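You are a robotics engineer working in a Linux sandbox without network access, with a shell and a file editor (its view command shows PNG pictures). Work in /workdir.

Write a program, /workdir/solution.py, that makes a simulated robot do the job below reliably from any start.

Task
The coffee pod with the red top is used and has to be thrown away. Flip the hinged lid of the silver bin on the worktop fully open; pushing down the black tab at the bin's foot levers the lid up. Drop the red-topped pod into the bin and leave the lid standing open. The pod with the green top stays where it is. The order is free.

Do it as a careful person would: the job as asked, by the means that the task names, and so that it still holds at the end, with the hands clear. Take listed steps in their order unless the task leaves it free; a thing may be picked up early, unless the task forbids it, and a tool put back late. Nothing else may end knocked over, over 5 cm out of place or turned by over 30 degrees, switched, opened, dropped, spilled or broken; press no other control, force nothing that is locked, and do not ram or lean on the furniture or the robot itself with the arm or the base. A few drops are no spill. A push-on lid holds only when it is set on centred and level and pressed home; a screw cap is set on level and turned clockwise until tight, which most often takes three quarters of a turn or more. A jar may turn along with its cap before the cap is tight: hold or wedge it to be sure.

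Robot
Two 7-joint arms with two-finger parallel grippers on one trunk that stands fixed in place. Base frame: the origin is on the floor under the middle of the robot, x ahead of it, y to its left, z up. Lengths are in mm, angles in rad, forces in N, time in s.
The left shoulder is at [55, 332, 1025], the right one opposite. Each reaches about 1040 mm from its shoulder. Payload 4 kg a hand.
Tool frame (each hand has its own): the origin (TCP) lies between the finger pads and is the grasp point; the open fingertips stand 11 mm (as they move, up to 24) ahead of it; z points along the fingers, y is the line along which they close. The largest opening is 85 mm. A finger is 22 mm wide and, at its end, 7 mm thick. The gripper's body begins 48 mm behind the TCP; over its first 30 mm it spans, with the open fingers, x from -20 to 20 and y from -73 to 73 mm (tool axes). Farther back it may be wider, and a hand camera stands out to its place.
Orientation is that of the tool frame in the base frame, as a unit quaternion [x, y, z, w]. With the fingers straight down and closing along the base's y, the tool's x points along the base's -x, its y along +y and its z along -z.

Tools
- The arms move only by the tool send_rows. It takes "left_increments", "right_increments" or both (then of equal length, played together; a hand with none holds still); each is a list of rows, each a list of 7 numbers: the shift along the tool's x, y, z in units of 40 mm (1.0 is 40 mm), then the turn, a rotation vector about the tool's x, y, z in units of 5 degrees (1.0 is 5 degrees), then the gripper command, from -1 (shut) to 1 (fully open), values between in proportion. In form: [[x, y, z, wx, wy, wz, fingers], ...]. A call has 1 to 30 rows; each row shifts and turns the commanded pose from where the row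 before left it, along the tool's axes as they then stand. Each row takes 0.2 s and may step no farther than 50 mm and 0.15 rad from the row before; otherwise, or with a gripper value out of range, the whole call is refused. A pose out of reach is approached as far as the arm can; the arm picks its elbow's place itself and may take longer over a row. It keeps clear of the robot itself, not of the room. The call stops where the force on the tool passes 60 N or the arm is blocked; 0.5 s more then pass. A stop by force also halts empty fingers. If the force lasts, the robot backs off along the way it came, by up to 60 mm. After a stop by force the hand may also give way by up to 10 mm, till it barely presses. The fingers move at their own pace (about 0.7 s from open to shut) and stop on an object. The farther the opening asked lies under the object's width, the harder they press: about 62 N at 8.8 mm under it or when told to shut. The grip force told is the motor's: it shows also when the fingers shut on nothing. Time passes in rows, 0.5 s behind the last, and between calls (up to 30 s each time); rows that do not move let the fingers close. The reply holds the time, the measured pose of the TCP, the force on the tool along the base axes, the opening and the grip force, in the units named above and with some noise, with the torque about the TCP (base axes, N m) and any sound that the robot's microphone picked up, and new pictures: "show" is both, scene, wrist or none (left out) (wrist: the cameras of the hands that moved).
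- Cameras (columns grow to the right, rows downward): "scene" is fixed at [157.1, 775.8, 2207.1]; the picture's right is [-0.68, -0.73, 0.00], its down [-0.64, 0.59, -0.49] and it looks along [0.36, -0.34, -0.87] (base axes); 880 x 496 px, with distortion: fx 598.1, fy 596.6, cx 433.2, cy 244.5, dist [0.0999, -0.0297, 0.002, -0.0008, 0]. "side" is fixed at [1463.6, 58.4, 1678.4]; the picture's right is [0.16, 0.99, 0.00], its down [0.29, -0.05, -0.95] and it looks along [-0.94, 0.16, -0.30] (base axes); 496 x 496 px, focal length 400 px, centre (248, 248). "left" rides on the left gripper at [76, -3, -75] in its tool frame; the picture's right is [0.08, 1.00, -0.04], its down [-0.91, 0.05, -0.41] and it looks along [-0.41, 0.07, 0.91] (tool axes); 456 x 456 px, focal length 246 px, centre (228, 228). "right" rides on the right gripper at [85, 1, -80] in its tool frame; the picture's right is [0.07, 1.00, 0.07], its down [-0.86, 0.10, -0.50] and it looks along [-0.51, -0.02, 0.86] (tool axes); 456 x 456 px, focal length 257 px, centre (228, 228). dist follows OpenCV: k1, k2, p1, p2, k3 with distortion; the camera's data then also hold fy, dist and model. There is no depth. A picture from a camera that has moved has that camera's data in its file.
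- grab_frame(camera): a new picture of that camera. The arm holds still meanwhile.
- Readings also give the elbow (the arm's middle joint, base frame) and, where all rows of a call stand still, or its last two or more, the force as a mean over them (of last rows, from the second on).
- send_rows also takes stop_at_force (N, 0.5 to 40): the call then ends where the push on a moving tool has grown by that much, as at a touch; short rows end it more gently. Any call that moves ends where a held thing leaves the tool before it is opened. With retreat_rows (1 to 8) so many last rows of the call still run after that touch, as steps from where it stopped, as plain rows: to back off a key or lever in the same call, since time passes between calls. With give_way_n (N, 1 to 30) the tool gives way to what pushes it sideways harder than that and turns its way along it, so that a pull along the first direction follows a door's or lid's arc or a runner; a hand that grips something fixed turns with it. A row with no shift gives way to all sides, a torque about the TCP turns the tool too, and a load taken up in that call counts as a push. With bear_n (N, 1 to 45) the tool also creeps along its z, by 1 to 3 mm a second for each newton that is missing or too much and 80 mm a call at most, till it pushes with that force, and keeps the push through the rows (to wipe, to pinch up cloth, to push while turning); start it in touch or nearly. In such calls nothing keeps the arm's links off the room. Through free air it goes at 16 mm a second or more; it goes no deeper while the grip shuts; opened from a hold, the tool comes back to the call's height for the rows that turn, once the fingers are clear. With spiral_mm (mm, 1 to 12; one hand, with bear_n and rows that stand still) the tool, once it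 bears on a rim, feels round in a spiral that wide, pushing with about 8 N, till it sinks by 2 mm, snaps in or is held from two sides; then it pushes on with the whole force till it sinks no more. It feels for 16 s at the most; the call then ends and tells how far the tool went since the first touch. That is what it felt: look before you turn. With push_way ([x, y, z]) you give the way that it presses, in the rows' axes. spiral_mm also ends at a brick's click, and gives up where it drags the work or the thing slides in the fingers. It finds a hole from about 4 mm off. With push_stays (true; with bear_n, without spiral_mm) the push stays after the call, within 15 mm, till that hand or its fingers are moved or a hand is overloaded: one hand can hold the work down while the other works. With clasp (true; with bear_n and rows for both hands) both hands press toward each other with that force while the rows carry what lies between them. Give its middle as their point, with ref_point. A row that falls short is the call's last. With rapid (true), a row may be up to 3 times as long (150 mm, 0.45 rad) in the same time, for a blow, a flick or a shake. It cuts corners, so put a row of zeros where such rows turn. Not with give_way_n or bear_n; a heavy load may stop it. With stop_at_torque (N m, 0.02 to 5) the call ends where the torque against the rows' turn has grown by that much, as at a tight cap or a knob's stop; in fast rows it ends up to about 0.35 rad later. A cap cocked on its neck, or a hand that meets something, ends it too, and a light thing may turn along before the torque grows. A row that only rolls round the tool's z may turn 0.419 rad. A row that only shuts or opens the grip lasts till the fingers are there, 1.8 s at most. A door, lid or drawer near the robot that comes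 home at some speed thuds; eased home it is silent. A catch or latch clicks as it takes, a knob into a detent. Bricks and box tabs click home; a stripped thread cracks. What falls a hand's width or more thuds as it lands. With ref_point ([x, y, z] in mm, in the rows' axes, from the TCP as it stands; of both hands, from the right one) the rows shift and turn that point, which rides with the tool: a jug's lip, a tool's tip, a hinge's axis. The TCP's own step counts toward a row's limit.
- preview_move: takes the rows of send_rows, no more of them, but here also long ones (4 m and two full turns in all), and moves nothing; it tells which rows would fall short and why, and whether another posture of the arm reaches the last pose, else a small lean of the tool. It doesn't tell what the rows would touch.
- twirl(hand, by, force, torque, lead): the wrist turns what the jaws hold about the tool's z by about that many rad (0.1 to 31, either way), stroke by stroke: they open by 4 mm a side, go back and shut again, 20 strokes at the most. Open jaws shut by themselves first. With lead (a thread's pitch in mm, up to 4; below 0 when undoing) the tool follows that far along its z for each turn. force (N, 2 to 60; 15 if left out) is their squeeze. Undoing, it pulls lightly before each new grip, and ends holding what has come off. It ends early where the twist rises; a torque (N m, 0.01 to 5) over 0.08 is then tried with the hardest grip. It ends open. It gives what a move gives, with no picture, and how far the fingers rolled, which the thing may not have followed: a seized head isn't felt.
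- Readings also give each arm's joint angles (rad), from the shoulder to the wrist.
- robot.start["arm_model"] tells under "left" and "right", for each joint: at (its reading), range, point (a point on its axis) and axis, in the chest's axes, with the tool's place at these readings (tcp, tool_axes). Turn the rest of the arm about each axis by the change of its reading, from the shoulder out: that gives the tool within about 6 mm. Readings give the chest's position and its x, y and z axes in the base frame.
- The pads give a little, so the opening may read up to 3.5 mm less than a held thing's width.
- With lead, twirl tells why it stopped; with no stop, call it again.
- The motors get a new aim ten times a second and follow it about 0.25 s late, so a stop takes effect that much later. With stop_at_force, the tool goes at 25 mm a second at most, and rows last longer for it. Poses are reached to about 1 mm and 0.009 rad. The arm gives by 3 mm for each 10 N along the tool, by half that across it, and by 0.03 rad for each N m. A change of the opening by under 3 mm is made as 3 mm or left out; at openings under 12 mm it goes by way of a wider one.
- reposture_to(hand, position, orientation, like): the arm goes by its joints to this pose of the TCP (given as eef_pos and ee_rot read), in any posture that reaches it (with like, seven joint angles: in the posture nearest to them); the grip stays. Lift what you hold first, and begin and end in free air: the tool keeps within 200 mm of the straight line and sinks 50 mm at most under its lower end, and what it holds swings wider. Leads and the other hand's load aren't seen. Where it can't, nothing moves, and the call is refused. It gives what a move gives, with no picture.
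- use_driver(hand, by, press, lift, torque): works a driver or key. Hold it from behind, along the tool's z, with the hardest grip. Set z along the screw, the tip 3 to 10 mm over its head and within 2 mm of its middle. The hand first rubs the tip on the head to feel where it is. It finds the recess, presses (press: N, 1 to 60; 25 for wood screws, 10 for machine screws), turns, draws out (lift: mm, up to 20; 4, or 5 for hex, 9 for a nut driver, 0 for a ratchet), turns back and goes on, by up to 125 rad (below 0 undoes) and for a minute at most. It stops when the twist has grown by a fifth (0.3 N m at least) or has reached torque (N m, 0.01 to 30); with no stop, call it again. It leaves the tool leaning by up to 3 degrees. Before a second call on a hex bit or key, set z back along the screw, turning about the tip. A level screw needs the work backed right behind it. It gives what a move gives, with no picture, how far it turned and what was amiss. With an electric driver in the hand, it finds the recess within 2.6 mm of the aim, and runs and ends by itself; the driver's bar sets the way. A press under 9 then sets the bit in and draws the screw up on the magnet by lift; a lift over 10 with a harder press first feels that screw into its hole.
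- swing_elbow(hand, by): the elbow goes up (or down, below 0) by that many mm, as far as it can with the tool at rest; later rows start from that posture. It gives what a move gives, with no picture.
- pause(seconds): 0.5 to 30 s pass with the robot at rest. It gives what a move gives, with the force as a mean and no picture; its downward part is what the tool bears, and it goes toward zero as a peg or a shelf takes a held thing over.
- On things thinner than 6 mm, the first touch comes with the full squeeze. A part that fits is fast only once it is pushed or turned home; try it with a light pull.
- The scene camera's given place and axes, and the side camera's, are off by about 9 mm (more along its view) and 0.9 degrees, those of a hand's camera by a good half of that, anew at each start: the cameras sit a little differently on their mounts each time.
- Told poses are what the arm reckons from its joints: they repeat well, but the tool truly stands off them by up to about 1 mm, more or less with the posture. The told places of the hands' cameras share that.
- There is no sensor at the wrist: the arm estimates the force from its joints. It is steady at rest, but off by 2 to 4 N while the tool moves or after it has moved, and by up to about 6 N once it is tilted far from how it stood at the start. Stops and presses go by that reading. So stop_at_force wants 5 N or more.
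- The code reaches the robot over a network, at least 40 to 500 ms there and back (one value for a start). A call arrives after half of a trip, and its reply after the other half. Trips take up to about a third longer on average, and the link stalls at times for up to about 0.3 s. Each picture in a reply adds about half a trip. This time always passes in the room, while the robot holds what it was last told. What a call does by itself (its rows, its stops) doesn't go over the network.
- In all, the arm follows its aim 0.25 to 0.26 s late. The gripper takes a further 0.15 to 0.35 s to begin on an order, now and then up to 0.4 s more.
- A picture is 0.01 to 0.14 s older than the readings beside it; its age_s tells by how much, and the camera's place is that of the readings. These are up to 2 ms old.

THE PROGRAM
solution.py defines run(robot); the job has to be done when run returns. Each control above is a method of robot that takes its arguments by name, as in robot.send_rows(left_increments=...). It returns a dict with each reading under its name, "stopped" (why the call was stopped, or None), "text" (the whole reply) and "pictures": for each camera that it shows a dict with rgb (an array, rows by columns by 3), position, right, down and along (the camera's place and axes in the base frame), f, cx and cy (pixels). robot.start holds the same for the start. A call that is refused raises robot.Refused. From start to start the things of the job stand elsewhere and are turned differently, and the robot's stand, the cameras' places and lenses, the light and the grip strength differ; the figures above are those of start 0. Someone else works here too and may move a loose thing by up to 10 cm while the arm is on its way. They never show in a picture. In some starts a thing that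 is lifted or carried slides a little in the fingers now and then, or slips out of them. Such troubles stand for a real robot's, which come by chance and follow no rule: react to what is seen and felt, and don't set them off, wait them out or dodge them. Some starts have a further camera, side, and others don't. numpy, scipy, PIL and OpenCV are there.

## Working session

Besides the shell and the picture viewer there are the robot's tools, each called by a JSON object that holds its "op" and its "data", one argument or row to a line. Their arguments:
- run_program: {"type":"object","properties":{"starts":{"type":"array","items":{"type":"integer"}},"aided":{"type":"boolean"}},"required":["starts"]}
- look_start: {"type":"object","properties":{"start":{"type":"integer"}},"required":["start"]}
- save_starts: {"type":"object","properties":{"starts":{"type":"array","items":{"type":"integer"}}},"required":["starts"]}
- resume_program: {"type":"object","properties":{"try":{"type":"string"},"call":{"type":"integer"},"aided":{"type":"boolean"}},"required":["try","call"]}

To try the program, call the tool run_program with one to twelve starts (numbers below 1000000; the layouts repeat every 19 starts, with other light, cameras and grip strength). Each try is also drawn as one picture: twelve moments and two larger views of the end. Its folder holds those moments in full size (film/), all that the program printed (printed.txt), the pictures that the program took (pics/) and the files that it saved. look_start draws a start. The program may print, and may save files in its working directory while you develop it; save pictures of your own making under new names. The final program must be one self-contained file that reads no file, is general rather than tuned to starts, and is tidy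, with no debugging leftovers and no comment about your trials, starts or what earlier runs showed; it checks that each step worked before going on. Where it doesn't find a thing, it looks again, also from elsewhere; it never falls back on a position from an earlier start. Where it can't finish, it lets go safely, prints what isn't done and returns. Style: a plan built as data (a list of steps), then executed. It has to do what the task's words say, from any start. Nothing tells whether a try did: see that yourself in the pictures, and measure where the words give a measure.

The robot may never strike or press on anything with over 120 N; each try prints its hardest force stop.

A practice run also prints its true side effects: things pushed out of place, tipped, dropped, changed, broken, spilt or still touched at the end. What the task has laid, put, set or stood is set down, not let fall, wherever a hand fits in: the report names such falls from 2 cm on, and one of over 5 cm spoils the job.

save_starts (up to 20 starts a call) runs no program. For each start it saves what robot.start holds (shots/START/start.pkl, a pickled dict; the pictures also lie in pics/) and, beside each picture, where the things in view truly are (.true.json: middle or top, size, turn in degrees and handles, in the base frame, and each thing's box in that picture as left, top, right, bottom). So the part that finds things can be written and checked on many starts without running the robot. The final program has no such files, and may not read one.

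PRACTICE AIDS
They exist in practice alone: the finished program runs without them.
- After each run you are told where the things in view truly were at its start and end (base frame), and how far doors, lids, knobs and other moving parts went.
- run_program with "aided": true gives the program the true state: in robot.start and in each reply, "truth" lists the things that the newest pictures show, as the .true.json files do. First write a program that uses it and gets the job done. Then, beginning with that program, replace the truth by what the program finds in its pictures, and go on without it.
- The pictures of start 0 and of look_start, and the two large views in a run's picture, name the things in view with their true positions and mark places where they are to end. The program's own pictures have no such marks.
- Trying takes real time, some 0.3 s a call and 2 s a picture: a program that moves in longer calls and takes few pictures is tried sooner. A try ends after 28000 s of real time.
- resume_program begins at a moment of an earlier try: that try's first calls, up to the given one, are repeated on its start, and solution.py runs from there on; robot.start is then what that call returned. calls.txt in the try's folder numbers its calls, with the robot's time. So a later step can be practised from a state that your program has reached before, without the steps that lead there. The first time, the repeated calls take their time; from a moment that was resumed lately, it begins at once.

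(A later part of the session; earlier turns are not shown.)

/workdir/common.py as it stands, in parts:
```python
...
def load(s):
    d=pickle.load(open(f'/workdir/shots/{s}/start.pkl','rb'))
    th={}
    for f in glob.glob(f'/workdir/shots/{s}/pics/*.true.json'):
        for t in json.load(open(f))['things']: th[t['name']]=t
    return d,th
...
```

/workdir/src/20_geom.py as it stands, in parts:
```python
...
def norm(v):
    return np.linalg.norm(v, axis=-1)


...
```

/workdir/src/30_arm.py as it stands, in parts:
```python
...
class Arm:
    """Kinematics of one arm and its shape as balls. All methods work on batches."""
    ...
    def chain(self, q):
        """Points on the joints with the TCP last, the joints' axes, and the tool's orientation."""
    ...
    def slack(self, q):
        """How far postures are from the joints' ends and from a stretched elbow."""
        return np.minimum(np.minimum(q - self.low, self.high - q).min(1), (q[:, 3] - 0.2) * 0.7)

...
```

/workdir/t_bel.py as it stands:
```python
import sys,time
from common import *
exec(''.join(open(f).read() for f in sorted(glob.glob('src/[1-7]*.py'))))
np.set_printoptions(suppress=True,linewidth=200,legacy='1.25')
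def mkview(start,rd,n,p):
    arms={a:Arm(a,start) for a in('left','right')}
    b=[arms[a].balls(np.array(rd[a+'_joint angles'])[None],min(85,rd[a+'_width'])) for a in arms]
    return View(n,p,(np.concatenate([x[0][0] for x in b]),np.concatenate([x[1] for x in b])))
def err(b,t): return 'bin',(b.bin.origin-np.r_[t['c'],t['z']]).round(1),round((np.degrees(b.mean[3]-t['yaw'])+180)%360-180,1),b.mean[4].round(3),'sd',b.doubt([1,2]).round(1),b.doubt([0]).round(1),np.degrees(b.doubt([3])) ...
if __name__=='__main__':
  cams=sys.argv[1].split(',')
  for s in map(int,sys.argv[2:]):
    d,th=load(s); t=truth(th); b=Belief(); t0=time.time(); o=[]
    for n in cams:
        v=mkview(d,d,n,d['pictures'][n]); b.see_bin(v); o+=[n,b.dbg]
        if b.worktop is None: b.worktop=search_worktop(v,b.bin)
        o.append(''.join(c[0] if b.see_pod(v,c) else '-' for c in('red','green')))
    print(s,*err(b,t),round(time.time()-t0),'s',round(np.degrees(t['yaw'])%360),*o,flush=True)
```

```bash
cd /workdir && cat > an2.py <<'EOF'
from t_bel import *
out=pickle.load(open(sys.argv[1],'rb')); arm=Arm('left',load(11)[0]); print(arm.points.round())
rows=[]
for q0,q,r,m,t in out:
    P,_,R=arm.chain(np.linspace(q0,q,21)); p=P[:,7]; el=norm(arm.chain(r[None])[0][0,3]-P[-1,3])
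    lab=(2 if m.startswith('REF') else 1 if (el>18 or np.abs(q-r).max()>.3) else 0)
    low=min(p[0,2],p[-1,2]); d=np.minimum(P[0,:,2],low)-P[:,:,2].min(0)
    rows.append((round(d[3:].max()),lab,d[3:7].round().tolist(),round(arm.slack(q[None])[0],2),round(el)))
rows.sort(reverse=True)
for r in rows[:75]: print(r)
print([r for r in rows[75:] if r[1]])
EOF
python an2.py runs/011_start11/moves.pkl
```

```text
[[  60.  330.  897.]
 [  65.  328. 1025.]
 [ 109.  435. 1201.]
 [ 143.  540. 1380.]
 [ 295.  403. 1420.]
 [ 374.  335. 1439.]
 [ 374.  336. 1271.]
 [ 373.  336. 1129.]]
(272, 2, [65.0, 201.0, 272.0, 125.0], 0.07, 244)
(259, 2, [84.0, 200.0, 259.0, 123.0], 0.15, 159)
(244, 2, [31.0, 172.0, 244.0, 124.0], 0.36, 158)
(242, 2, [242.0, 56.0, -42.0, -57.0], 0.07, 311)
(232, 2, [232.0, 189.0, 128.0, 58.0], 0.21, 287)
(215, 2, [93.0, 173.0, 215.0, 98.0], 0.39, 216)
(210, 2, [210.0, 184.0, 97.0, 44.0], 0.23, 282)
(206, 2, [206.0, 54.0, -28.0, -57.0], 0.18, 280)
(203, 0, [122.0, 203.0, 178.0, 81.0], 0.24, 1)
(197, 2, [197.0, 137.0, 57.0, 26.0], 0.73, 279)
(170, 0, [96.0, 170.0, 152.0, 70.0], 0.21, 2)
(160, 0, [122.0, 147.0, 160.0, 102.0], 0.07, 1)
(153, 1, [153.0, 36.0, -67.0, -53.0], 0.37, 193)
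(136, 0, [136.0, 89.0, 56.0, 26.0], 0.07, 3)
(129, 2, [129.0, 108.0, 99.0, 12.0], 0.65, 172)
(129, 0, [110.0, 129.0, 65.0, 30.0], 0.13, 1)
(125, 1, [113.0, 125.0, 75.0, 34.0], 0.84, 141)
(124, 0, [50.0, 99.0, 124.0, 93.0], 0.07, 2)
(118, 0, [39.0, 99.0, 118.0, 54.0], 0.34, 2)
(116, 2, [116.0, 103.0, 83.0, 22.0], 0.22, 154)
(113, 2, [0.0, 62.0, 113.0, 70.0], 0.82, 101)
(113, 0, [0.0, 91.0, 113.0, 52.0], 0.92, 4)
(111, 0, [66.0, 111.0, 76.0, 35.0], 0.33, 1)
(109, 2, [20.0, 97.0, 109.0, 50.0], 0.07, 79)
(109, 1, [109.0, -69.0, -158.0, -83.0], 0.89, 162)
(106, 0, [5.0, 68.0, 99.0, 106.0], 0.25, 3)
(104, 2, [32.0, 81.0, 104.0, 10.0], 0.07, 89)
(104, 0, [104.0, 96.0, 91.0, 47.0], 0.69, 3)
(98, 0, [34.0, 98.0, 55.0, 25.0], 0.33, 6)
(95, 0, [95.0, 93.0, 91.0, 67.0], 0.59, 0)
(93, 0, [0.0, 61.0, 93.0, 91.0], 0.49, 1)
(92, 2, [15.0, 74.0, 92.0, 48.0], 0.92, 77)
(92, 0, [87.0, 92.0, 36.0, 17.0], 0.22, 5)
(90, 2, [90.0, 89.0, 75.0, -6.0], 0.48, 114)
(90, 2, [3.0, 61.0, 90.0, 34.0], 0.42, 142)
(87, 0, [71.0, 87.0, 53.0, 24.0], 0.23, 1)
(87, 0, [11.0, 42.0, 58.0, 87.0], 0.5, 3)
(85, 1, [85.0, 49.0, 31.0, 16.0], 0.44, 86)
(84, 0, [38.0, 84.0, 46.0, 21.0], 0.07, 2)
(83, 2, [42.0, 70.0, 83.0, 43.0], 0.21, 139)
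(82, 2, [82.0, 76.0, 75.0, 34.0], 0.22, 243)
(82, 0, [7.0, 56.0, 82.0, 42.0], 0.83, 5)
(80, 2, [0.0, 48.0, 80.0, 7.0], 0.07, 218)
(80, 0, [80.0, 0.0, 0.0, 2.0], 0.37, 3)
(78, 0, [62.0, 72.0, 78.0, 45.0], 0.47, 2)
(77, 1, [77.0, -33.0, -98.0, -48.0], 0.4, 156)
(77, 0, [43.0, 64.0, 77.0, 35.0], 0.93, 9)
(73, 2, [73.0, 40.0, 24.0, -5.0], 0.07, 207)
(73, 1, [73.0, 61.0, 57.0, 29.0], 0.19, 45)
(73, 0, [2.0, 50.0, 73.0, 36.0], 0.35, 1)
(70, 0, [22.0, 70.0, 32.0, 15.0], 0.35, 2)
(68, 0, [25.0, 42.0, 50.0, 68.0], 0.26, 9)
(66, 0, [66.0, 38.0, -47.0, -21.0], 0.25, 1)
(63, 0, [63.0, 36.0, -42.0, -19.0], 0.48, 16)
(61, 2, [0.0, 23.0, 61.0, 0.0], 0.66, 180)
(60, 1, [60.0, 22.0, 4.0, 0.0], 0.09, 66)
(60, 1, [60.0, 0.0, 0.0, 0.0], 0.24, 21)
(60, 0, [59.0, 59.0, 60.0, 36.0], 0.09, 6)
(59, 0, [34.0, 51.0, 59.0, 15.0], 0.11, 1)
(58, 0, [6.0, 21.0, 28.0, 58.0], 0.31, 5)
(58, 0, [0.0, 41.0, 58.0, 26.0], 0.71, 1)
(57, 0, [57.0, 24.0, 7.0, -7.0], 0.07, 3)
(54, 0, [0.0, 29.0, 54.0, 25.0], 0.72, 3)
(54, 0, [0.0, 3.0, 7.0, 54.0], 0.31, 2)
(53, 0, [53.0, 0.0, 0.0, -21.0], 0.17, 3)
(53, 0, [0.0, 35.0, 53.0, 43.0], 0.73, 1)
(52, 0, [52.0, 4.0, 0.0, 0.0], 0.41, 2)
(50, 0, [0.0, 45.0, 50.0, 23.0], 0.47, 3)
(48, 2, [15.0, 48.0, 41.0, 19.0], 0.12, 189)
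(47, 2, [-23.0, 22.0, 47.0, 20.0], 0.73, 72)
(46, 0, [46.0, -15.0, -63.0, -29.0], 0.13, 10)
(46, 0, [36.0, 46.0, 20.0, 9.0], 0.36, 9)
(46, 0, [0.0, 0.0, 0.0, 46.0], 0.52, 9)
(45, 0, [32.0, 45.0, -24.0, -11.0], 0.22, 7)
(44, 0, [13.0, 32.0, 44.0, 20.0], 0.36, 8)
[(42, 2, [42.0, -21.0, -65.0, -30.0], 0.21, 119), (40, 1, [21.0, 40.0, 25.0, 11.0], 0.4, 264), (34, 2, [-104.0, -15.0, 34.0, 15.0], 0.44, 116), (17, 1, [17.0, -78.0, -130.0, -59.0], 0.92, 18), (4, 2, [-23.0, -6.0, 4.0, -27.0], 0.42, 120), (0, 1, [-4.0, -123.0, -181.0, -83.0], 0.55, 22), (0, 1, [-35.0, -180.0, -255.0, -117.0], 0.23, 38), (0, 1, [-41.0, -121.0, -123.0, -57.0], 0.15, 239), (0, 1, [-101.0, -149.0, -132.0, -60.0], 0.8, 87), (0, 1, [-108.0, -49.0, -4.0, -5.0], 0.07, 19), (0, 1, [-185.0, -161.0, -149.0, -68.0], 0.47, 21)]
```

```bash
cd /workdir && cat > an2.py <<'EOF'
from t_bel import *
out=pickle.load(open(sys.argv[1],'rb')); arm=Arm('left',load(11)[0])
rows=[]
for q0,q,r,m,t in out:
    P,_,R=arm.chain(np.linspace(q0,q,21)); p=P[:,7]; el=norm(arm.chain(r[None])[0][0,3]-P[-1,3])
    lab=(2 if m.startswith('REF') else 1 if (el>30 or np.abs(q-r).max()>.3) else 0)
    rows.append((lab,P[0,[3,5,7],2].round().tolist(),P[-1,[3,5,7],2].round().tolist(),(P[-1,[3,5,7],2]-P[0,[3,5,7],2]).round().tolist(),R[[0,-1],2,2].round(2).tolist(),round(el),P[-1,[3,5,7],:2].round().tolist()))
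for r in sorted(rows,key=lambda r:(-r[0],r[3][1]))[:75]: print(*r)
EOF
python an2.py runs/011_start11/moves.pkl
```

```text
2 [1418.0, 1589.0, 1621.0] [1280.0, 1074.0, 1345.0] [-137.0, -515.0, -276.0] [0.1, 0.88] 244 [[-14.0, 656.0], [111.0, 858.0], [259.0, 863.0]]
2 [1389.0, 1610.0, 1564.0] [1225.0, 1232.0, 1307.0] [-164.0, -378.0, -258.0] [-0.15, 0.24] 243 [[333.0, 79.0], [502.0, -186.0], [798.0, -138.0]]
2 [1375.0, 1598.0, 1470.0] [1355.0, 1321.0, 1430.0] [-20.0, -277.0, -40.0] [-0.41, 0.35] 79 [[194.0, 553.0], [490.0, 652.0], [298.0, 869.0]]
2 [1374.0, 1589.0, 1536.0] [1142.0, 1328.0, 1456.0] [-232.0, -261.0, -80.0] [-0.17, 0.41] 287 [[-168.0, 664.0], [-34.0, 879.0], [185.0, 1056.0]]
2 [1418.0, 1589.0, 1621.0] [1333.0, 1331.0, 1599.0] [-84.0, -259.0, -22.0] [0.1, 0.87] 159 [[101.0, 613.0], [181.0, 917.0], [277.0, 797.0]]
2 [1446.0, 1683.0, 1788.0] [1415.0, 1439.0, 1709.0] [-31.0, -244.0, -79.0] [0.34, 0.87] 158 [[214.0, 367.0], [524.0, 413.0], [633.0, 307.0]]
2 [1336.0, 1277.0, 1362.0] [1157.0, 1035.0, 1250.0] [-179.0, -242.0, -112.0] [0.27, 0.69] 216 [[43.0, 729.0], [169.0, 990.0], [390.0, 961.0]]
2 [1363.0, 1645.0, 1649.0] [1153.0, 1411.0, 1508.0] [-210.0, -234.0, -142.0] [0.01, 0.31] 282 [[283.0, 664.0], [324.0, 838.0], [155.0, 1079.0]]
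2 [1374.0, 1589.0, 1536.0] [1359.0, 1383.0, 1424.0] [-15.0, -207.0, -112.0] [-0.17, 0.13] 189 [[115.0, 580.0], [359.0, 777.0], [593.0, 975.0]]
2 [1374.0, 1589.0, 1536.0] [1177.0, 1419.0, 1476.0] [-197.0, -170.0, -60.0] [-0.17, 0.18] 279 [[-7.0, 717.0], [186.0, 772.0], [482.0, 700.0]]
2 [1436.0, 1460.0, 1353.0] [1445.0, 1299.0, 1333.0] [8.0, -161.0, -21.0] [-0.35, 0.11] 116 [[38.0, 311.0], [315.0, 339.0], [334.0, 646.0]]
2 [1375.0, 1598.0, 1470.0] [1334.0, 1467.0, 1402.0] [-42.0, -131.0, -68.0] [-0.41, -0.21] 119 [[328.0, 430.0], [610.0, 392.0], [589.0, 693.0]]
2 [1387.0, 1646.0, 1746.0] [1425.0, 1532.0, 1713.0] [39.0, -113.0, -33.0] [0.33, 0.59] 101 [[190.0, 330.0], [86.0, 607.0], [293.0, 748.0]]
2 [1421.0, 1584.0, 1613.0] [1388.0, 1480.0, 1683.0] [-32.0, -104.0, 70.0] [0.09, 0.66] 89 [[264.0, 389.0], [544.0, 497.0], [318.0, 554.0]]
2 [1440.0, 1475.0, 1417.0] [1446.0, 1371.0, 1419.0] [6.0, -104.0, 2.0] [-0.19, 0.16] 72 [[54.0, 332.0], [227.0, 583.0], [152.0, 880.0]]
2 [1336.0, 1277.0, 1362.0] [1207.0, 1178.0, 1425.0] [-129.0, -99.0, 63.0] [0.27, 0.8] 172 [[81.0, 709.0], [361.0, 849.0], [520.0, 752.0]]
2 [1318.0, 1557.0, 1543.0] [1202.0, 1460.0, 1573.0] [-116.0, -97.0, 29.0] [-0.04, 0.36] 154 [[426.0, 440.0], [597.0, 384.0], [455.0, 133.0]]
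2 [1391.0, 1523.0, 1399.0] [1186.0, 1427.0, 1535.0] [-206.0, -96.0, 136.0] [-0.4, 0.35] 280 [[209.0, -30.0], [228.0, 170.0], [411.0, 396.0]]
2 [1346.0, 1277.0, 1331.0] [1306.0, 1185.0, 1321.0] [-41.0, -92.0, -11.0] [0.17, 0.44] 77 [[253.0, 577.0], [536.0, 510.0], [753.0, 337.0]]
2 [1441.0, 1719.0, 1851.0] [1438.0, 1630.0, 1864.0] [-3.0, -90.0, 13.0] [0.43, 0.76] 142 [[138.0, 323.0], [346.0, 462.0], [490.0, 602.0]]
2 [1318.0, 1557.0, 1543.0] [1228.0, 1468.0, 1639.0] [-90.0, -88.0, 96.0] [-0.04, 0.55] 114 [[375.0, 521.0], [483.0, 350.0], [591.0, 115.0]]
2 [1441.0, 1724.0, 1908.0] [1399.0, 1641.0, 1899.0] [-42.0, -83.0, -9.0] [0.6, 0.83] 139 [[247.0, 285.0], [419.0, 390.0], [573.0, 464.0]]
2 [1391.0, 1523.0, 1399.0] [1150.0, 1441.0, 1567.0] [-242.0, -82.0, 168.0] [-0.4, 0.41] 311 [[163.0, -59.0], [196.0, 54.0], [278.0, 324.0]]
2 [1421.0, 1584.0, 1613.0] [1439.0, 1504.0, 1668.0] [19.0, -80.0, 54.0] [0.09, 0.53] 218 [[-3.0, 291.0], [305.0, 280.0], [150.0, 492.0]]
2 [1440.0, 1475.0, 1417.0] [1443.0, 1413.0, 1542.0] [3.0, -62.0, 124.0] [-0.19, 0.41] 120 [[26.0, 293.0], [296.0, 451.0], [145.0, 688.0]]
2 [1389.0, 1629.0, 1632.0] [1444.0, 1568.0, 1743.0] [55.0, -61.0, 111.0] [0.01, 0.57] 180 [[73.0, 371.0], [350.0, 289.0], [467.0, 516.0]]
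2 [1432.0, 1435.0, 1421.0] [1348.0, 1396.0, 1466.0] [-84.0, -39.0, 45.0] [-0.05, 0.22] 207 [[317.0, 413.0], [618.0, 334.0], [900.0, 228.0]]
1 [1408.0, 1646.0, 1886.0] [1295.0, 1437.0, 1512.0] [-113.0, -209.0, -373.0] [0.77, 0.24] 141 [[372.0, 415.0], [263.0, 673.0], [227.0, 971.0]]
1 [1334.0, 1508.0, 1464.0] [1313.0, 1364.0, 1389.0] [-21.0, -143.0, -76.0] [-0.14, 0.08] 264 [[35.0, 635.0], [337.0, 710.0], [641.0, 762.0]]
1 [1312.0, 1536.0, 1326.0] [1236.0, 1424.0, 1332.0] [-77.0, -112.0, 6.0] [-0.68, -0.3] 156 [[385.0, 165.0], [615.0, 270.0], [901.0, 195.0]]
1 [1372.0, 1508.0, 1668.0] [1299.0, 1451.0, 1664.0] [-73.0, -57.0, -5.0] [0.52, 0.69] 45 [[222.0, 605.0], [465.0, 735.0], [683.0, 790.0]]
1 [1431.0, 1631.0, 1516.0] [1278.0, 1583.0, 1639.0] [-153.0, -49.0, 123.0] [-0.37, 0.18] 193 [[-14.0, 658.0], [11.0, 733.0], [207.0, 501.0]]
1 [1236.0, 1381.0, 1526.0] [1151.0, 1350.0, 1543.0] [-85.0, -31.0, 17.0] [0.47, 0.62] 86 [[457.0, 267.0], [648.0, 419.0], [740.0, 642.0]]
1 [1300.0, 1465.0, 1284.0] [1175.0, 1442.0, 1422.0] [-125.0, -23.0, 138.0] [-0.58, -0.06] 162 [[-202.0, 623.0], [-37.0, 637.0], [207.0, 826.0]]
1 [1421.0, 1556.0, 1603.0] [1361.0, 1552.0, 1726.0] [-60.0, -4.0, 122.0] [0.15, 0.56] 66 [[295.0, 426.0], [537.0, 365.0], [784.0, 297.0]]
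1 [1285.0, 1505.0, 1249.0] [1287.0, 1535.0, 1325.0] [2.0, 30.0, 76.0] [-0.82, -0.68] 38 [[377.0, 242.0], [528.0, 363.0], [754.0, 336.0]]
1 [1278.0, 1346.0, 1450.0] [1218.0, 1381.0, 1526.0] [-60.0, 36.0, 75.0] [0.34, 0.47] 21 [[402.0, 482.0], [544.0, 710.0], [675.0, 951.0]]
1 [1435.0, 1356.0, 1225.0] [1326.0, 1396.0, 1428.0] [-109.0, 40.0, 204.0] [-0.43, 0.1] 87 [[-175.0, 507.0], [-28.0, 776.0], [241.0, 926.0]]
1 [1426.0, 1433.0, 1309.0] [1350.0, 1523.0, 1398.0] [-76.0, 90.0, 89.0] [-0.4, -0.4] 239 [[310.0, 234.0], [116.0, 411.0], [290.0, 635.0]]
0 [1424.0, 1664.0, 1960.0] [1302.0, 1379.0, 1557.0] [-122.0, -285.0, -403.0] [0.95, 0.57] 1 [[117.0, 642.0], [272.0, 904.0], [407.0, 1119.0]]
0 [1446.0, 1567.0, 1562.0] [1349.0, 1320.0, 1339.0] [-97.0, -247.0, -222.0] [-0.02, 0.06] 4 [[302.0, 446.0], [470.0, 711.0], [640.0, 968.0]]
0 [1443.0, 1534.0, 1547.0] [1430.0, 1306.0, 1239.0] [-13.0, -228.0, -308.0] [0.04, -0.22] 6 [[-39.0, 384.0], [233.0, 480.0], [393.0, 736.0]]
0 [1429.0, 1671.0, 1896.0] [1333.0, 1462.0, 1615.0] [-96.0, -208.0, -282.0] [0.73, 0.49] 2 [[338.0, 262.0], [566.0, 88.0], [797.0, -52.0]]
0 [1439.0, 1541.0, 1720.0] [1375.0, 1341.0, 1418.0] [-64.0, -201.0, -303.0] [0.58, 0.25] 9 [[257.0, 455.0], [443.0, 204.0], [727.0, 109.0]]
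0 [1420.0, 1666.0, 1779.0] [1288.0, 1466.0, 1284.0] [-132.0, -200.0, -494.0] [0.37, -0.59] 22 [[-86.0, 624.0], [171.0, 588.0], [343.0, 771.0]]
0 [1428.0, 1608.0, 1698.0] [1397.0, 1411.0, 1397.0] [-31.0, -198.0, -301.0] [0.29, -0.05] 3 [[256.0, 325.0], [494.0, 119.0], [584.0, 415.0]]
0 [1408.0, 1551.0, 1554.0] [1315.0, 1354.0, 1311.0] [-93.0, -197.0, -242.0] [0.01, -0.14] 2 [[344.0, 441.0], [653.0, 480.0], [864.0, 702.0]]
0 [1389.0, 1629.0, 1632.0] [1354.0, 1440.0, 1333.0] [-35.0, -189.0, -299.0] [0.01, -0.35] 2 [[195.0, 555.0], [495.0, 594.0], [749.0, 734.0]]
0 [1438.0, 1422.0, 1321.0] [1285.0, 1243.0, 1230.0] [-154.0, -179.0, -91.0] [-0.33, -0.04] 2 [[151.0, 648.0], [198.0, 956.0], [357.0, 1222.0]]
0 [1441.0, 1655.0, 1717.0] [1375.0, 1478.0, 1554.0] [-66.0, -177.0, -162.0] [0.2, 0.25] 1 [[291.0, 303.0], [588.0, 318.0], [756.0, 69.0]]
0 [1327.0, 1451.0, 1664.0] [1348.0, 1277.0, 1331.0] [20.0, -174.0, -333.0] [0.69, 0.17] 3 [[262.0, 509.0], [568.0, 531.0], [869.0, 483.0]]
0 [1379.0, 1397.0, 1429.0] [1258.0, 1227.0, 1271.0] [-122.0, -170.0, -158.0] [0.1, 0.14] 8 [[-265.0, 462.0], [0.0, 628.0], [259.0, 792.0]]
0 [1433.0, 1537.0, 1692.0] [1439.0, 1374.0, 1487.0] [5.0, -163.0, -205.0] [0.5, 0.36] 4 [[122.0, 374.0], [429.0, 395.0], [714.0, 439.0]]
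0 [1334.0, 1463.0, 1615.0] [1198.0, 1302.0, 1358.0] [-136.0, -161.0, -257.0] [0.49, 0.18] 3 [[444.0, 336.0], [724.0, 239.0], [1017.0, 325.0]]
0 [1442.0, 1549.0, 1767.0] [1321.0, 1389.0, 1612.0] [-122.0, -160.0, -155.0] [0.7, 0.72] 1 [[327.0, 195.0], [607.0, 68.0], [497.0, 252.0]]
0 [1301.0, 1366.0, 1444.0] [1262.0, 1208.0, 1326.0] [-39.0, -157.0, -117.0] [0.25, 0.38] 2 [[58.0, 678.0], [267.0, 906.0], [468.0, 702.0]]
0 [1406.0, 1637.0, 1833.0] [1367.0, 1482.0, 1527.0] [-38.0, -156.0, -306.0] [0.63, 0.15] 2 [[304.0, 349.0], [590.0, 287.0], [896.0, 300.0]]
0 [1446.0, 1683.0, 1788.0] [1336.0, 1529.0, 1594.0] [-110.0, -154.0, -194.0] [0.34, 0.21] 1 [[236.0, 553.0], [465.0, 647.0], [510.0, 347.0]]
0 [1423.0, 1662.0, 1741.0] [1389.0, 1515.0, 1570.0] [-34.0, -147.0, -170.0] [0.25, 0.18] 6 [[256.0, 407.0], [492.0, 573.0], [701.0, 794.0]]
0 [1445.0, 1542.0, 1280.0] [1430.0, 1396.0, 1247.0] [-15.0, -146.0, -33.0] [-0.85, -0.48] 7 [[175.0, 344.0], [297.0, 631.0], [476.0, 428.0]]
0 [1437.0, 1655.0, 1658.0] [1445.0, 1520.0, 1383.0] [8.0, -135.0, -275.0] [0.01, -0.44] 3 [[81.0, 346.0], [301.0, 558.0], [572.0, 616.0]]
0 [1389.0, 1610.0, 1564.0] [1355.0, 1480.0, 1482.0] [-33.0, -130.0, -83.0] [-0.15, 0.0] 2 [[313.0, 265.0], [460.0, 17.0], [742.0, 145.0]]
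0 [1369.0, 1583.0, 1502.0] [1280.0, 1455.0, 1253.0] [-90.0, -127.0, -249.0] [-0.26, -0.65] 3 [[285.0, 579.0], [542.0, 623.0], [565.0, 856.0]]
0 [1445.0, 1532.0, 1657.0] [1446.0, 1407.0, 1402.0] [0.0, -125.0, -256.0] [0.41, -0.02] 1 [[47.0, 326.0], [134.0, 625.0], [244.0, 915.0]]
0 [1437.0, 1712.0, 1899.0] [1387.0, 1588.0, 1790.0] [-50.0, -124.0, -109.0] [0.6, 0.65] 2 [[209.0, 175.0], [279.0, -56.0], [196.0, 164.0]]
0 [1378.0, 1551.0, 1261.0] [1427.0, 1432.0, 1308.0] [49.0, -119.0, 47.0] [-0.94, -0.4] 3 [[184.0, 308.0], [13.0, 572.0], [275.0, 681.0]]
0 [1366.0, 1585.0, 1543.0] [1438.0, 1469.0, 1368.0] [73.0, -116.0, -175.0] [-0.13, -0.33] 13 [[138.0, 314.0], [212.0, 618.0], [436.0, 807.0]]
0 [1383.0, 1505.0, 1462.0] [1374.0, 1393.0, 1373.0] [-9.0, -112.0, -89.0] [-0.14, -0.07] 1 [[288.0, 276.0], [592.0, 197.0], [698.0, -94.0]]
0 [1437.0, 1719.0, 1504.0] [1444.0, 1608.0, 1415.0] [6.0, -111.0, -89.0] [-0.7, -0.63] 1 [[97.0, 312.0], [365.0, 315.0], [350.0, 74.0]]
0 [1446.0, 1601.0, 1483.0] [1369.0, 1492.0, 1403.0] [-76.0, -108.0, -80.0] [-0.38, -0.29] 1 [[302.0, 341.0], [579.0, 423.0], [839.0, 566.0]]
0 [1433.0, 1503.0, 1694.0] [1446.0, 1396.0, 1454.0] [13.0, -107.0, -240.0] [0.62, 0.19] 1 [[63.0, 336.0], [337.0, 483.0], [638.0, 530.0]]
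0 [1382.0, 1583.0, 1639.0] [1336.0, 1483.0, 1420.0] [-46.0, -100.0, -219.0] [0.18, -0.2] 10 [[-111.0, 556.0], [40.0, 789.0], [241.0, 562.0]]
0 [1439.0, 1537.0, 1407.0] [1436.0, 1437.0, 1246.0] [-3.0, -100.0, -160.0] [-0.42, -0.62] 1 [[126.0, 394.0], [412.0, 524.0], [619.0, 395.0]]
0 [1444.0, 1739.0, 2013.0] [1439.0, 1639.0, 1870.0] [-5.0, -99.0, -143.0] [0.89, 0.75] 3 [[-11.0, 340.0], [223.0, 275.0], [421.0, 331.0]]
0 [1420.0, 1683.0, 1759.0] [1356.0, 1585.0, 1543.0] [-63.0, -98.0, -216.0] [0.24, -0.14] 16 [[319.0, 343.0], [348.0, 558.0], [564.0, 776.0]]
```

```bash
cd /workdir && ls && wc -l src/* && cat src/10_head.py src/20_geom.py src/30_arm.py
```

```text
an1.py
an2.py
build.sh
calib.py
calib2.py
camfix.pkl
common.py
dbg1.py
dbg2.py
ed.py
exp_flick.py
feas.py
lint.py
mont.py
ov.py
ov2.py
pics
runs
shots
show.py
solution.py
src
start0
t_basket.py
t_bel.py
t_find.py
t_hand.py
t_hand2.py
v
   45 src/10_head.py
   81 src/20_geom.py
  131 src/30_arm.py
  146 src/40_plan.py
  123 src/45_strokes.py
   82 src/50_hand.py
  111 src/60_view.py
  172 src/65_find.py
  208 src/70_belief.py
  352 src/80_job.py
   56 src/90_run.py
   30 src/dev.py
   53 src/exp1.py
   31 src/exp2.py
   17 src/exp3.py
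 1638 total
"""Open the pedal bin, throw the red-topped pod in and leave the lid standing open.

The pedal levers the lid about three quarters of the way up. One hand holds the pedal down while
the other eases the lid on to its stop, where it stands by itself. Lengths are in mm, angles in rad.
"""
from dataclasses import dataclass, replace

import cv2
import numpy as np
from scipy import ndimage
from scipy.spatial.transform import Rotation

PI, UP = np.pi, np.array([0.0, 0.0, 1.0])
RNG = np.random.default_rng(0)
OPEN, RELEASE, SHUT = 85.0, 68.0, 0.0

# The bin, in its own frame: origin under its middle, x toward the pedal, z up.
BIN_RADIUS, BIN_HEIGHT = 125.0, 345.0
HINGE = np.array([-126.0, 0.0, 349.0])
LID_RADIUS, LID_DOME, LID_UNDERSIDE = 125.0, 32.0, -4.3
LID_CAUGHT, LID_BY_PEDAL, LID_STANDS, LID_OPEN = np.radians([15.0, 68.0, 76.0, 94.0])
PEDAL_SPOT, PEDAL_TRAVEL = np.array([155.0, 0.0, 44.0]), 29.0
POD_RADIUS, POD_HEIGHT, POD_BULK = 23.2, 43.5, 33.0
GRIP_HEIGHT = 33.0          # of the TCP over the pod's foot
WORKTOP_HEIGHT = 914.0      # a standard worktop; the true height is measured

# Boxes round the fittings, from the worktop's free corner: x into its depth, y beyond its end.
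FITTINGS = {
    "raised bar": ((630, -3000, -50), (1200, 140, 170)),
    "phone stand, foot": ((460, -285, -50), (610, -160, 48)),
    "phone stand, back": ((495, -285, -50), (610, -160, 130)),
    "small tap": ((355, -930, -50), (590, -850, 320)),
    "large tap": ((280, -1190, -50), (600, -1080, 450)),
}
SINK = ((133, -1295, -200), (445, -825, 200))
# The wire basket beyond the worktop's end: its bow's radius and middle height, its rim's radius and height.
BASKET_BOW, BASKET_RIM = (154.0, 141.0), (138.0, 111.0)
# The robot's mast and head, in the base frame.
TRUNK = (((-120, -45, 700), (-20, 45, 1500)), ((-150, -135, 1440), (70, 135, 1660)))


class Trouble(Exception):
    """A step did not work."""


# ---------------------------------------------------------------------------------- geometry

def norm(v):
    return np.linalg.norm(v, axis=-1)


def unit(v):
    return v / np.maximum(norm(v), 1e-9)[..., None]


def turn(rotvec):
    return Rotation.from_rotvec(rotvec).as_matrix()


def turn_between(a, b):
    """Rotation vector, in base axes, that takes orientation a to b."""
    return Rotation.from_matrix(b @ np.swapaxes(a, -1, -2)).as_rotvec()


def direction(heading, rise):
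    heading, rise = np.broadcast_arrays(heading, rise)
    return np.stack([np.cos(rise) * np.cos(heading), np.cos(rise) * np.sin(heading), np.sin(rise)], -1)


def aimed(z, roll):
    """Tool orientations with the fingers along z. At roll 0 they close level, camera on top."""
    level = unit(np.cross(z, UP) + [0, 1e-6, 0])
    y = np.cos(roll)[:, None] * level + np.sin(roll)[:, None] * np.cross(z, level)
    return np.stack([np.cross(y, z), y, z], -1)


def box_distance(points, low, high):
    excess = np.maximum(np.subtract(low, points), points - high)
    return norm(np.maximum(excess, 0)) + np.minimum(excess.max(-1), 0)


def drum_distance(points, radius, low, high, bore=-np.inf):
    """Distance from an upright cylinder or tube round the z axis."""
    r, z = np.hypot(points[..., 0], points[..., 1]), points[..., 2]
    out, over = np.maximum(r - radius, bore - r), np.maximum(low - z, z - high)
    return np.hypot(np.maximum(out, 0), np.maximum(over, 0)) + np.minimum(np.maximum(out, over), 0)


@dataclass
class Frame:
    origin: np.ndarray
    axes: np.ndarray
    scale: float = 1.0

    def to_base(self, points):
        return self.origin + self.scale * np.asarray(points) @ self.axes.T

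    def to_local(self, points):
        return (points - self.origin) @ self.axes / self.scale


def lid_frame(bin_frame, angle):
    """Origin in the middle of the lid, level with the hinge; x toward its lip, z out of its dome."""
    tilt = turn([0, -angle, 0])
    middle = HINGE - HINGE[0] * tilt[:, 0]
    return Frame(bin_frame.to_base(middle), bin_frame.axes @ tilt, bin_frame.scale)


def hidden_by_bin(bin_frame, lid_angle, eyes, points):
    """Whether the bin's wall or lid lies between the eyes and the points."""
    eyes, points = np.broadcast_arrays(eyes, points)
    start, way = bin_frame.to_local(eyes), (points - eyes) @ bin_frame.axes / bin_frame.scale
    a, b = (way[..., :2] ** 2).sum(-1) + 1e-9, (way[..., :2] * start[..., :2]).sum(-1)
    square = b * b - a * ((start[..., :2] ** 2).sum(-1) - (BIN_RADIUS - 2) ** 2)
    hidden = np.zeros(a.shape, bool)
    for sign in (-1, 1):
        t = (sign * np.sqrt(np.maximum(square, 0)) - b) / a
        hidden |= (square > 0) & (t > 0) & (t < 1) & (start[..., 2] + t * way[..., 2] < BIN_HEIGHT)
    lid = lid_frame(bin_frame, lid_angle)
    start, end = lid.to_local(eyes), lid.to_local(points)
    for height, radius in ((0, LID_RADIUS), (12, LID_RADIUS - 6), (26, 75)):
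        t = (height - start[..., 2]) / (end[..., 2] - start[..., 2] + 1e-9)
        hidden |= (t > 0) & (t < 1) & (norm((start + t[..., None] * (end - start))[..., :2]) < radius)
    return hidden


# -------------------------------------------------------------------------------- kinematics

def fingertip(opening):
    """How far the fingertips stand ahead of the TCP."""
    return 24.0 - 13.0 * (opening / OPEN) ** 2


class Arm:
    """Kinematics of one arm and its shape as balls. All methods work on batches."""
    PADS = 4        # the first balls of the hand are the finger pads
    LINKS = ((1, 3, 0.25, 55), (1, 3, 0.42, 55), (1, 3, 0.6, 55), (1, 3, 0.8, 60), (1, 3, 1.0, 68),
             (3, 5, 0.2, 58), (3, 5, 0.4, 52), (3, 5, 0.6, 48), (3, 5, 0.8, 50))

    def __init__(self, name, start):
        model = start["arm_model"][name]
        chest = Frame(np.array(start["chest position"]), np.array(start["chest axes"]).T)
        self.name = name
        self.zero = np.array(model["at"])
        self.low, self.high = np.array(model["range"]).T
        self.points = chest.to_base(model["point"] + [model["tcp"]])
        self.axes = unit(np.array(model["axis"]) @ chest.axes.T)
        self.tool = Rotation.from_matrix(chest.axes @ np.array(model["tool_axes"]).T).as_matrix()
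        self.shoulder = self.points[1]
        camera = start["pictures"][name]
        self.eye = (camera["position"] - self.points[7]) @ self.tool
        self.gaze = unit(camera["along"] - 0.18 * camera["down"]) @ self.tool

    def chain(self, q):
        """Points on the joints with the TCP last, the joints' axes, and the tool's orientation."""
        rot = np.broadcast_to(np.eye(3), (len(q), 3, 3))
        points, axes = [np.broadcast_to(self.points[0], (len(q), 3))], []
        for j, axis in enumerate(self.axes):
            angle = (q[:, j] - self.zero[j])[:, None, None]
            k = np.cross(np.eye(3), axis)
            axes.append(rot @ axis)
            rot = rot @ (np.eye(3) + np.sin(angle) * k + (1 - np.cos(angle)) * (k @ k))
            points.append(points[-1] + rot @ (self.points[j + 1] - self.points[j]))
        return np.stack(points, 1), np.stack(axes, 1), rot @ self.tool

    def pose(self, q):
        points, _, rot = self.chain(q)
        return points[:, 7], rot

    def solve(self, q, pos, rot, rounds):
        """Postures near q that put the tool at the poses, and by about how many mm they miss them."""
        for left in range(rounds, -1, -1):
            points, axes, now = self.chain(q)
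            error = np.hstack([(pos - points[:, 7]) / 300, turn_between(now, rot)])
            if not left:
                return q, 300 * norm(error)
            jac = np.concatenate([np.cross(axes, points[:, 7:] - points[:, :7]) / 300, axes], 2)
            gram = np.swapaxes(jac, 1, 2) @ jac + 0.002 * np.eye(6)
            step = (jac @ np.linalg.solve(gram, error[..., None]))[..., 0]
            step /= np.maximum(np.abs(step).max(1, keepdims=True) / 0.6, 1)
            q = np.clip(q + step, self.low + 0.04, self.high - 0.04)

    def slack(self, q):
        """How far postures are from the joints' ends and from a stretched elbow."""
        return np.minimum(np.minimum(q - self.low, self.high - q).min(1), (q[:, 3] - 0.2) * 0.7)

    def hand_balls(self, pos, rot, opening, load=0.0):
        tip, half = fingertip(opening), opening / 2
        pairs = [(0, half + 2, tip - 10, 12), (0, half + 4, tip - 28, 13), (0, half + 20, tip - 50, 19),
                 (0, 42 + 0.3 * half, -58, 24), (0, 45, -88, 25), (55, 24, -155, 30)]
        balls = [(x, side * y, z, r) for x, y, z, r in pairs for side in (-1, 1)]
        balls += [(0, 0, -72, 34), (0, 0, -110, 44), (0, 0, -150, 46), (0, 0, -190, 46), (0, 0, -230, 46),
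                  (0, 0, -270, 50), (0, 0, -310, 56), (*(self.eye + [3, 0, -10]), 30), (52, 0, -108, 22)]
        if load:
            balls.append((0, 0, 10, load))
        balls = np.array(balls, float)
        return pos[:, None] + balls[:, :3] @ np.swapaxes(rot, 1, 2), balls[:, 3]

    def balls(self, q, opening, load=0.0):
        points, _, rot = self.chain(q)
        hand, radii = self.hand_balls(points[:, 7], rot, opening, load)
        links = np.stack([points[:, a] * (1 - t) + points[:, b] * t for a, b, t, _ in self.LINKS], 1)
        return np.concatenate([hand, links], 1), np.r_[radii, [link[3] for link in self.LINKS]]


@dataclass
class Space:
    """What one arm has to keep clear of."""
    arm: Arm
    worktop: Frame
    basket: tuple           # the corners of the patch in which its middle lies, in the worktop's frame
    bin: Frame
    lid_angles: tuple       # every angle that the lid may take meanwhile
    others: tuple           # centres and radii of balls: the other arm, the pods
    opening: float = OPEN
    load: float = 0.0       # radius of what the hand holds
    doubt: float = 0.0      # how far the bin may be from where it is thought to be
    pedal: float = 45.0     # the height of the pedal
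    touching: bool = False  # the pads may touch the bin and come close to the worktop

    def gap(self, centres, radii):
        """The least distance of each set of balls from anything."""
        on_top, in_bin = self.worktop.to_local(centres), self.bin.to_local(centres)
        near = [drum_distance(in_bin, BIN_RADIUS, 0, BIN_HEIGHT, bore=BIN_RADIUS - 12),
                box_distance(in_bin, (120, -47, 0), (176, 47, self.pedal)),
                box_distance(in_bin, (-135, -37, 305), (-115, 37, 360))]
        for angle in self.lid_angles:
            in_lid = lid_frame(self.bin, angle).to_local(centres)
            near += [drum_distance(in_lid, LID_RADIUS, -4, 18), drum_distance(in_lid, 105, -4, LID_DOME),
                     box_distance(in_lid, (120, -37, 0), (145, 37, 8))]
        near = np.minimum(np.min(near, 0) * self.bin.scale - self.doubt, on_top[..., 2])
        if self.touching:
            near[:, :Arm.PADS] += 40
        rest = [box_distance(on_top, *box) for box in FITTINGS.values()]
        rest += [box_distance(centres, *box) for box in TRUNK]
        in_basket = on_top - np.clip(on_top, *self.basket)
        rest += [drum_distance(in_basket, BASKET_BOW[0] + 10, -200, BASKET_RIM[1] + 15),
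                 drum_distance((in_basket - BASKET_BOW[1] * UP)[..., [0, 2, 1]], BASKET_BOW[0] + 15, -15, 15)]
        others, sizes = self.others
        squares = (centres ** 2).sum(-1)[..., None] + (others ** 2).sum(-1) - 2 * centres @ others.T
        rest.append((np.sqrt(np.maximum(squares, 0)) - sizes).min(-1))
        return (np.minimum(near, np.min(rest, 0)) - radii).min(1)

    def hand_clearance(self, pos, rot):
        return self.gap(*self.arm.hand_balls(pos, rot, self.opening, self.load))

    def clearance(self, q):
        centres, radii = self.arm.balls(q, self.opening, self.load)
        hand = slice(0, -len(Arm.LINKS))
        own = drum_distance(centres[:, hand] - self.arm.shoulder, 75, -400, 90) - radii[hand]
        room = np.minimum(self.gap(centres, radii), own.min(1))
        if self.load:       # what is carried stays over the worktop, in case it slips
            x, y, _ = self.worktop.to_local(centres[:, hand][:, -1]).T
            room = np.minimum(room, 20 + 0.3 * np.min([x, -y, y - SINK[1][1]], 0))
        return room
```

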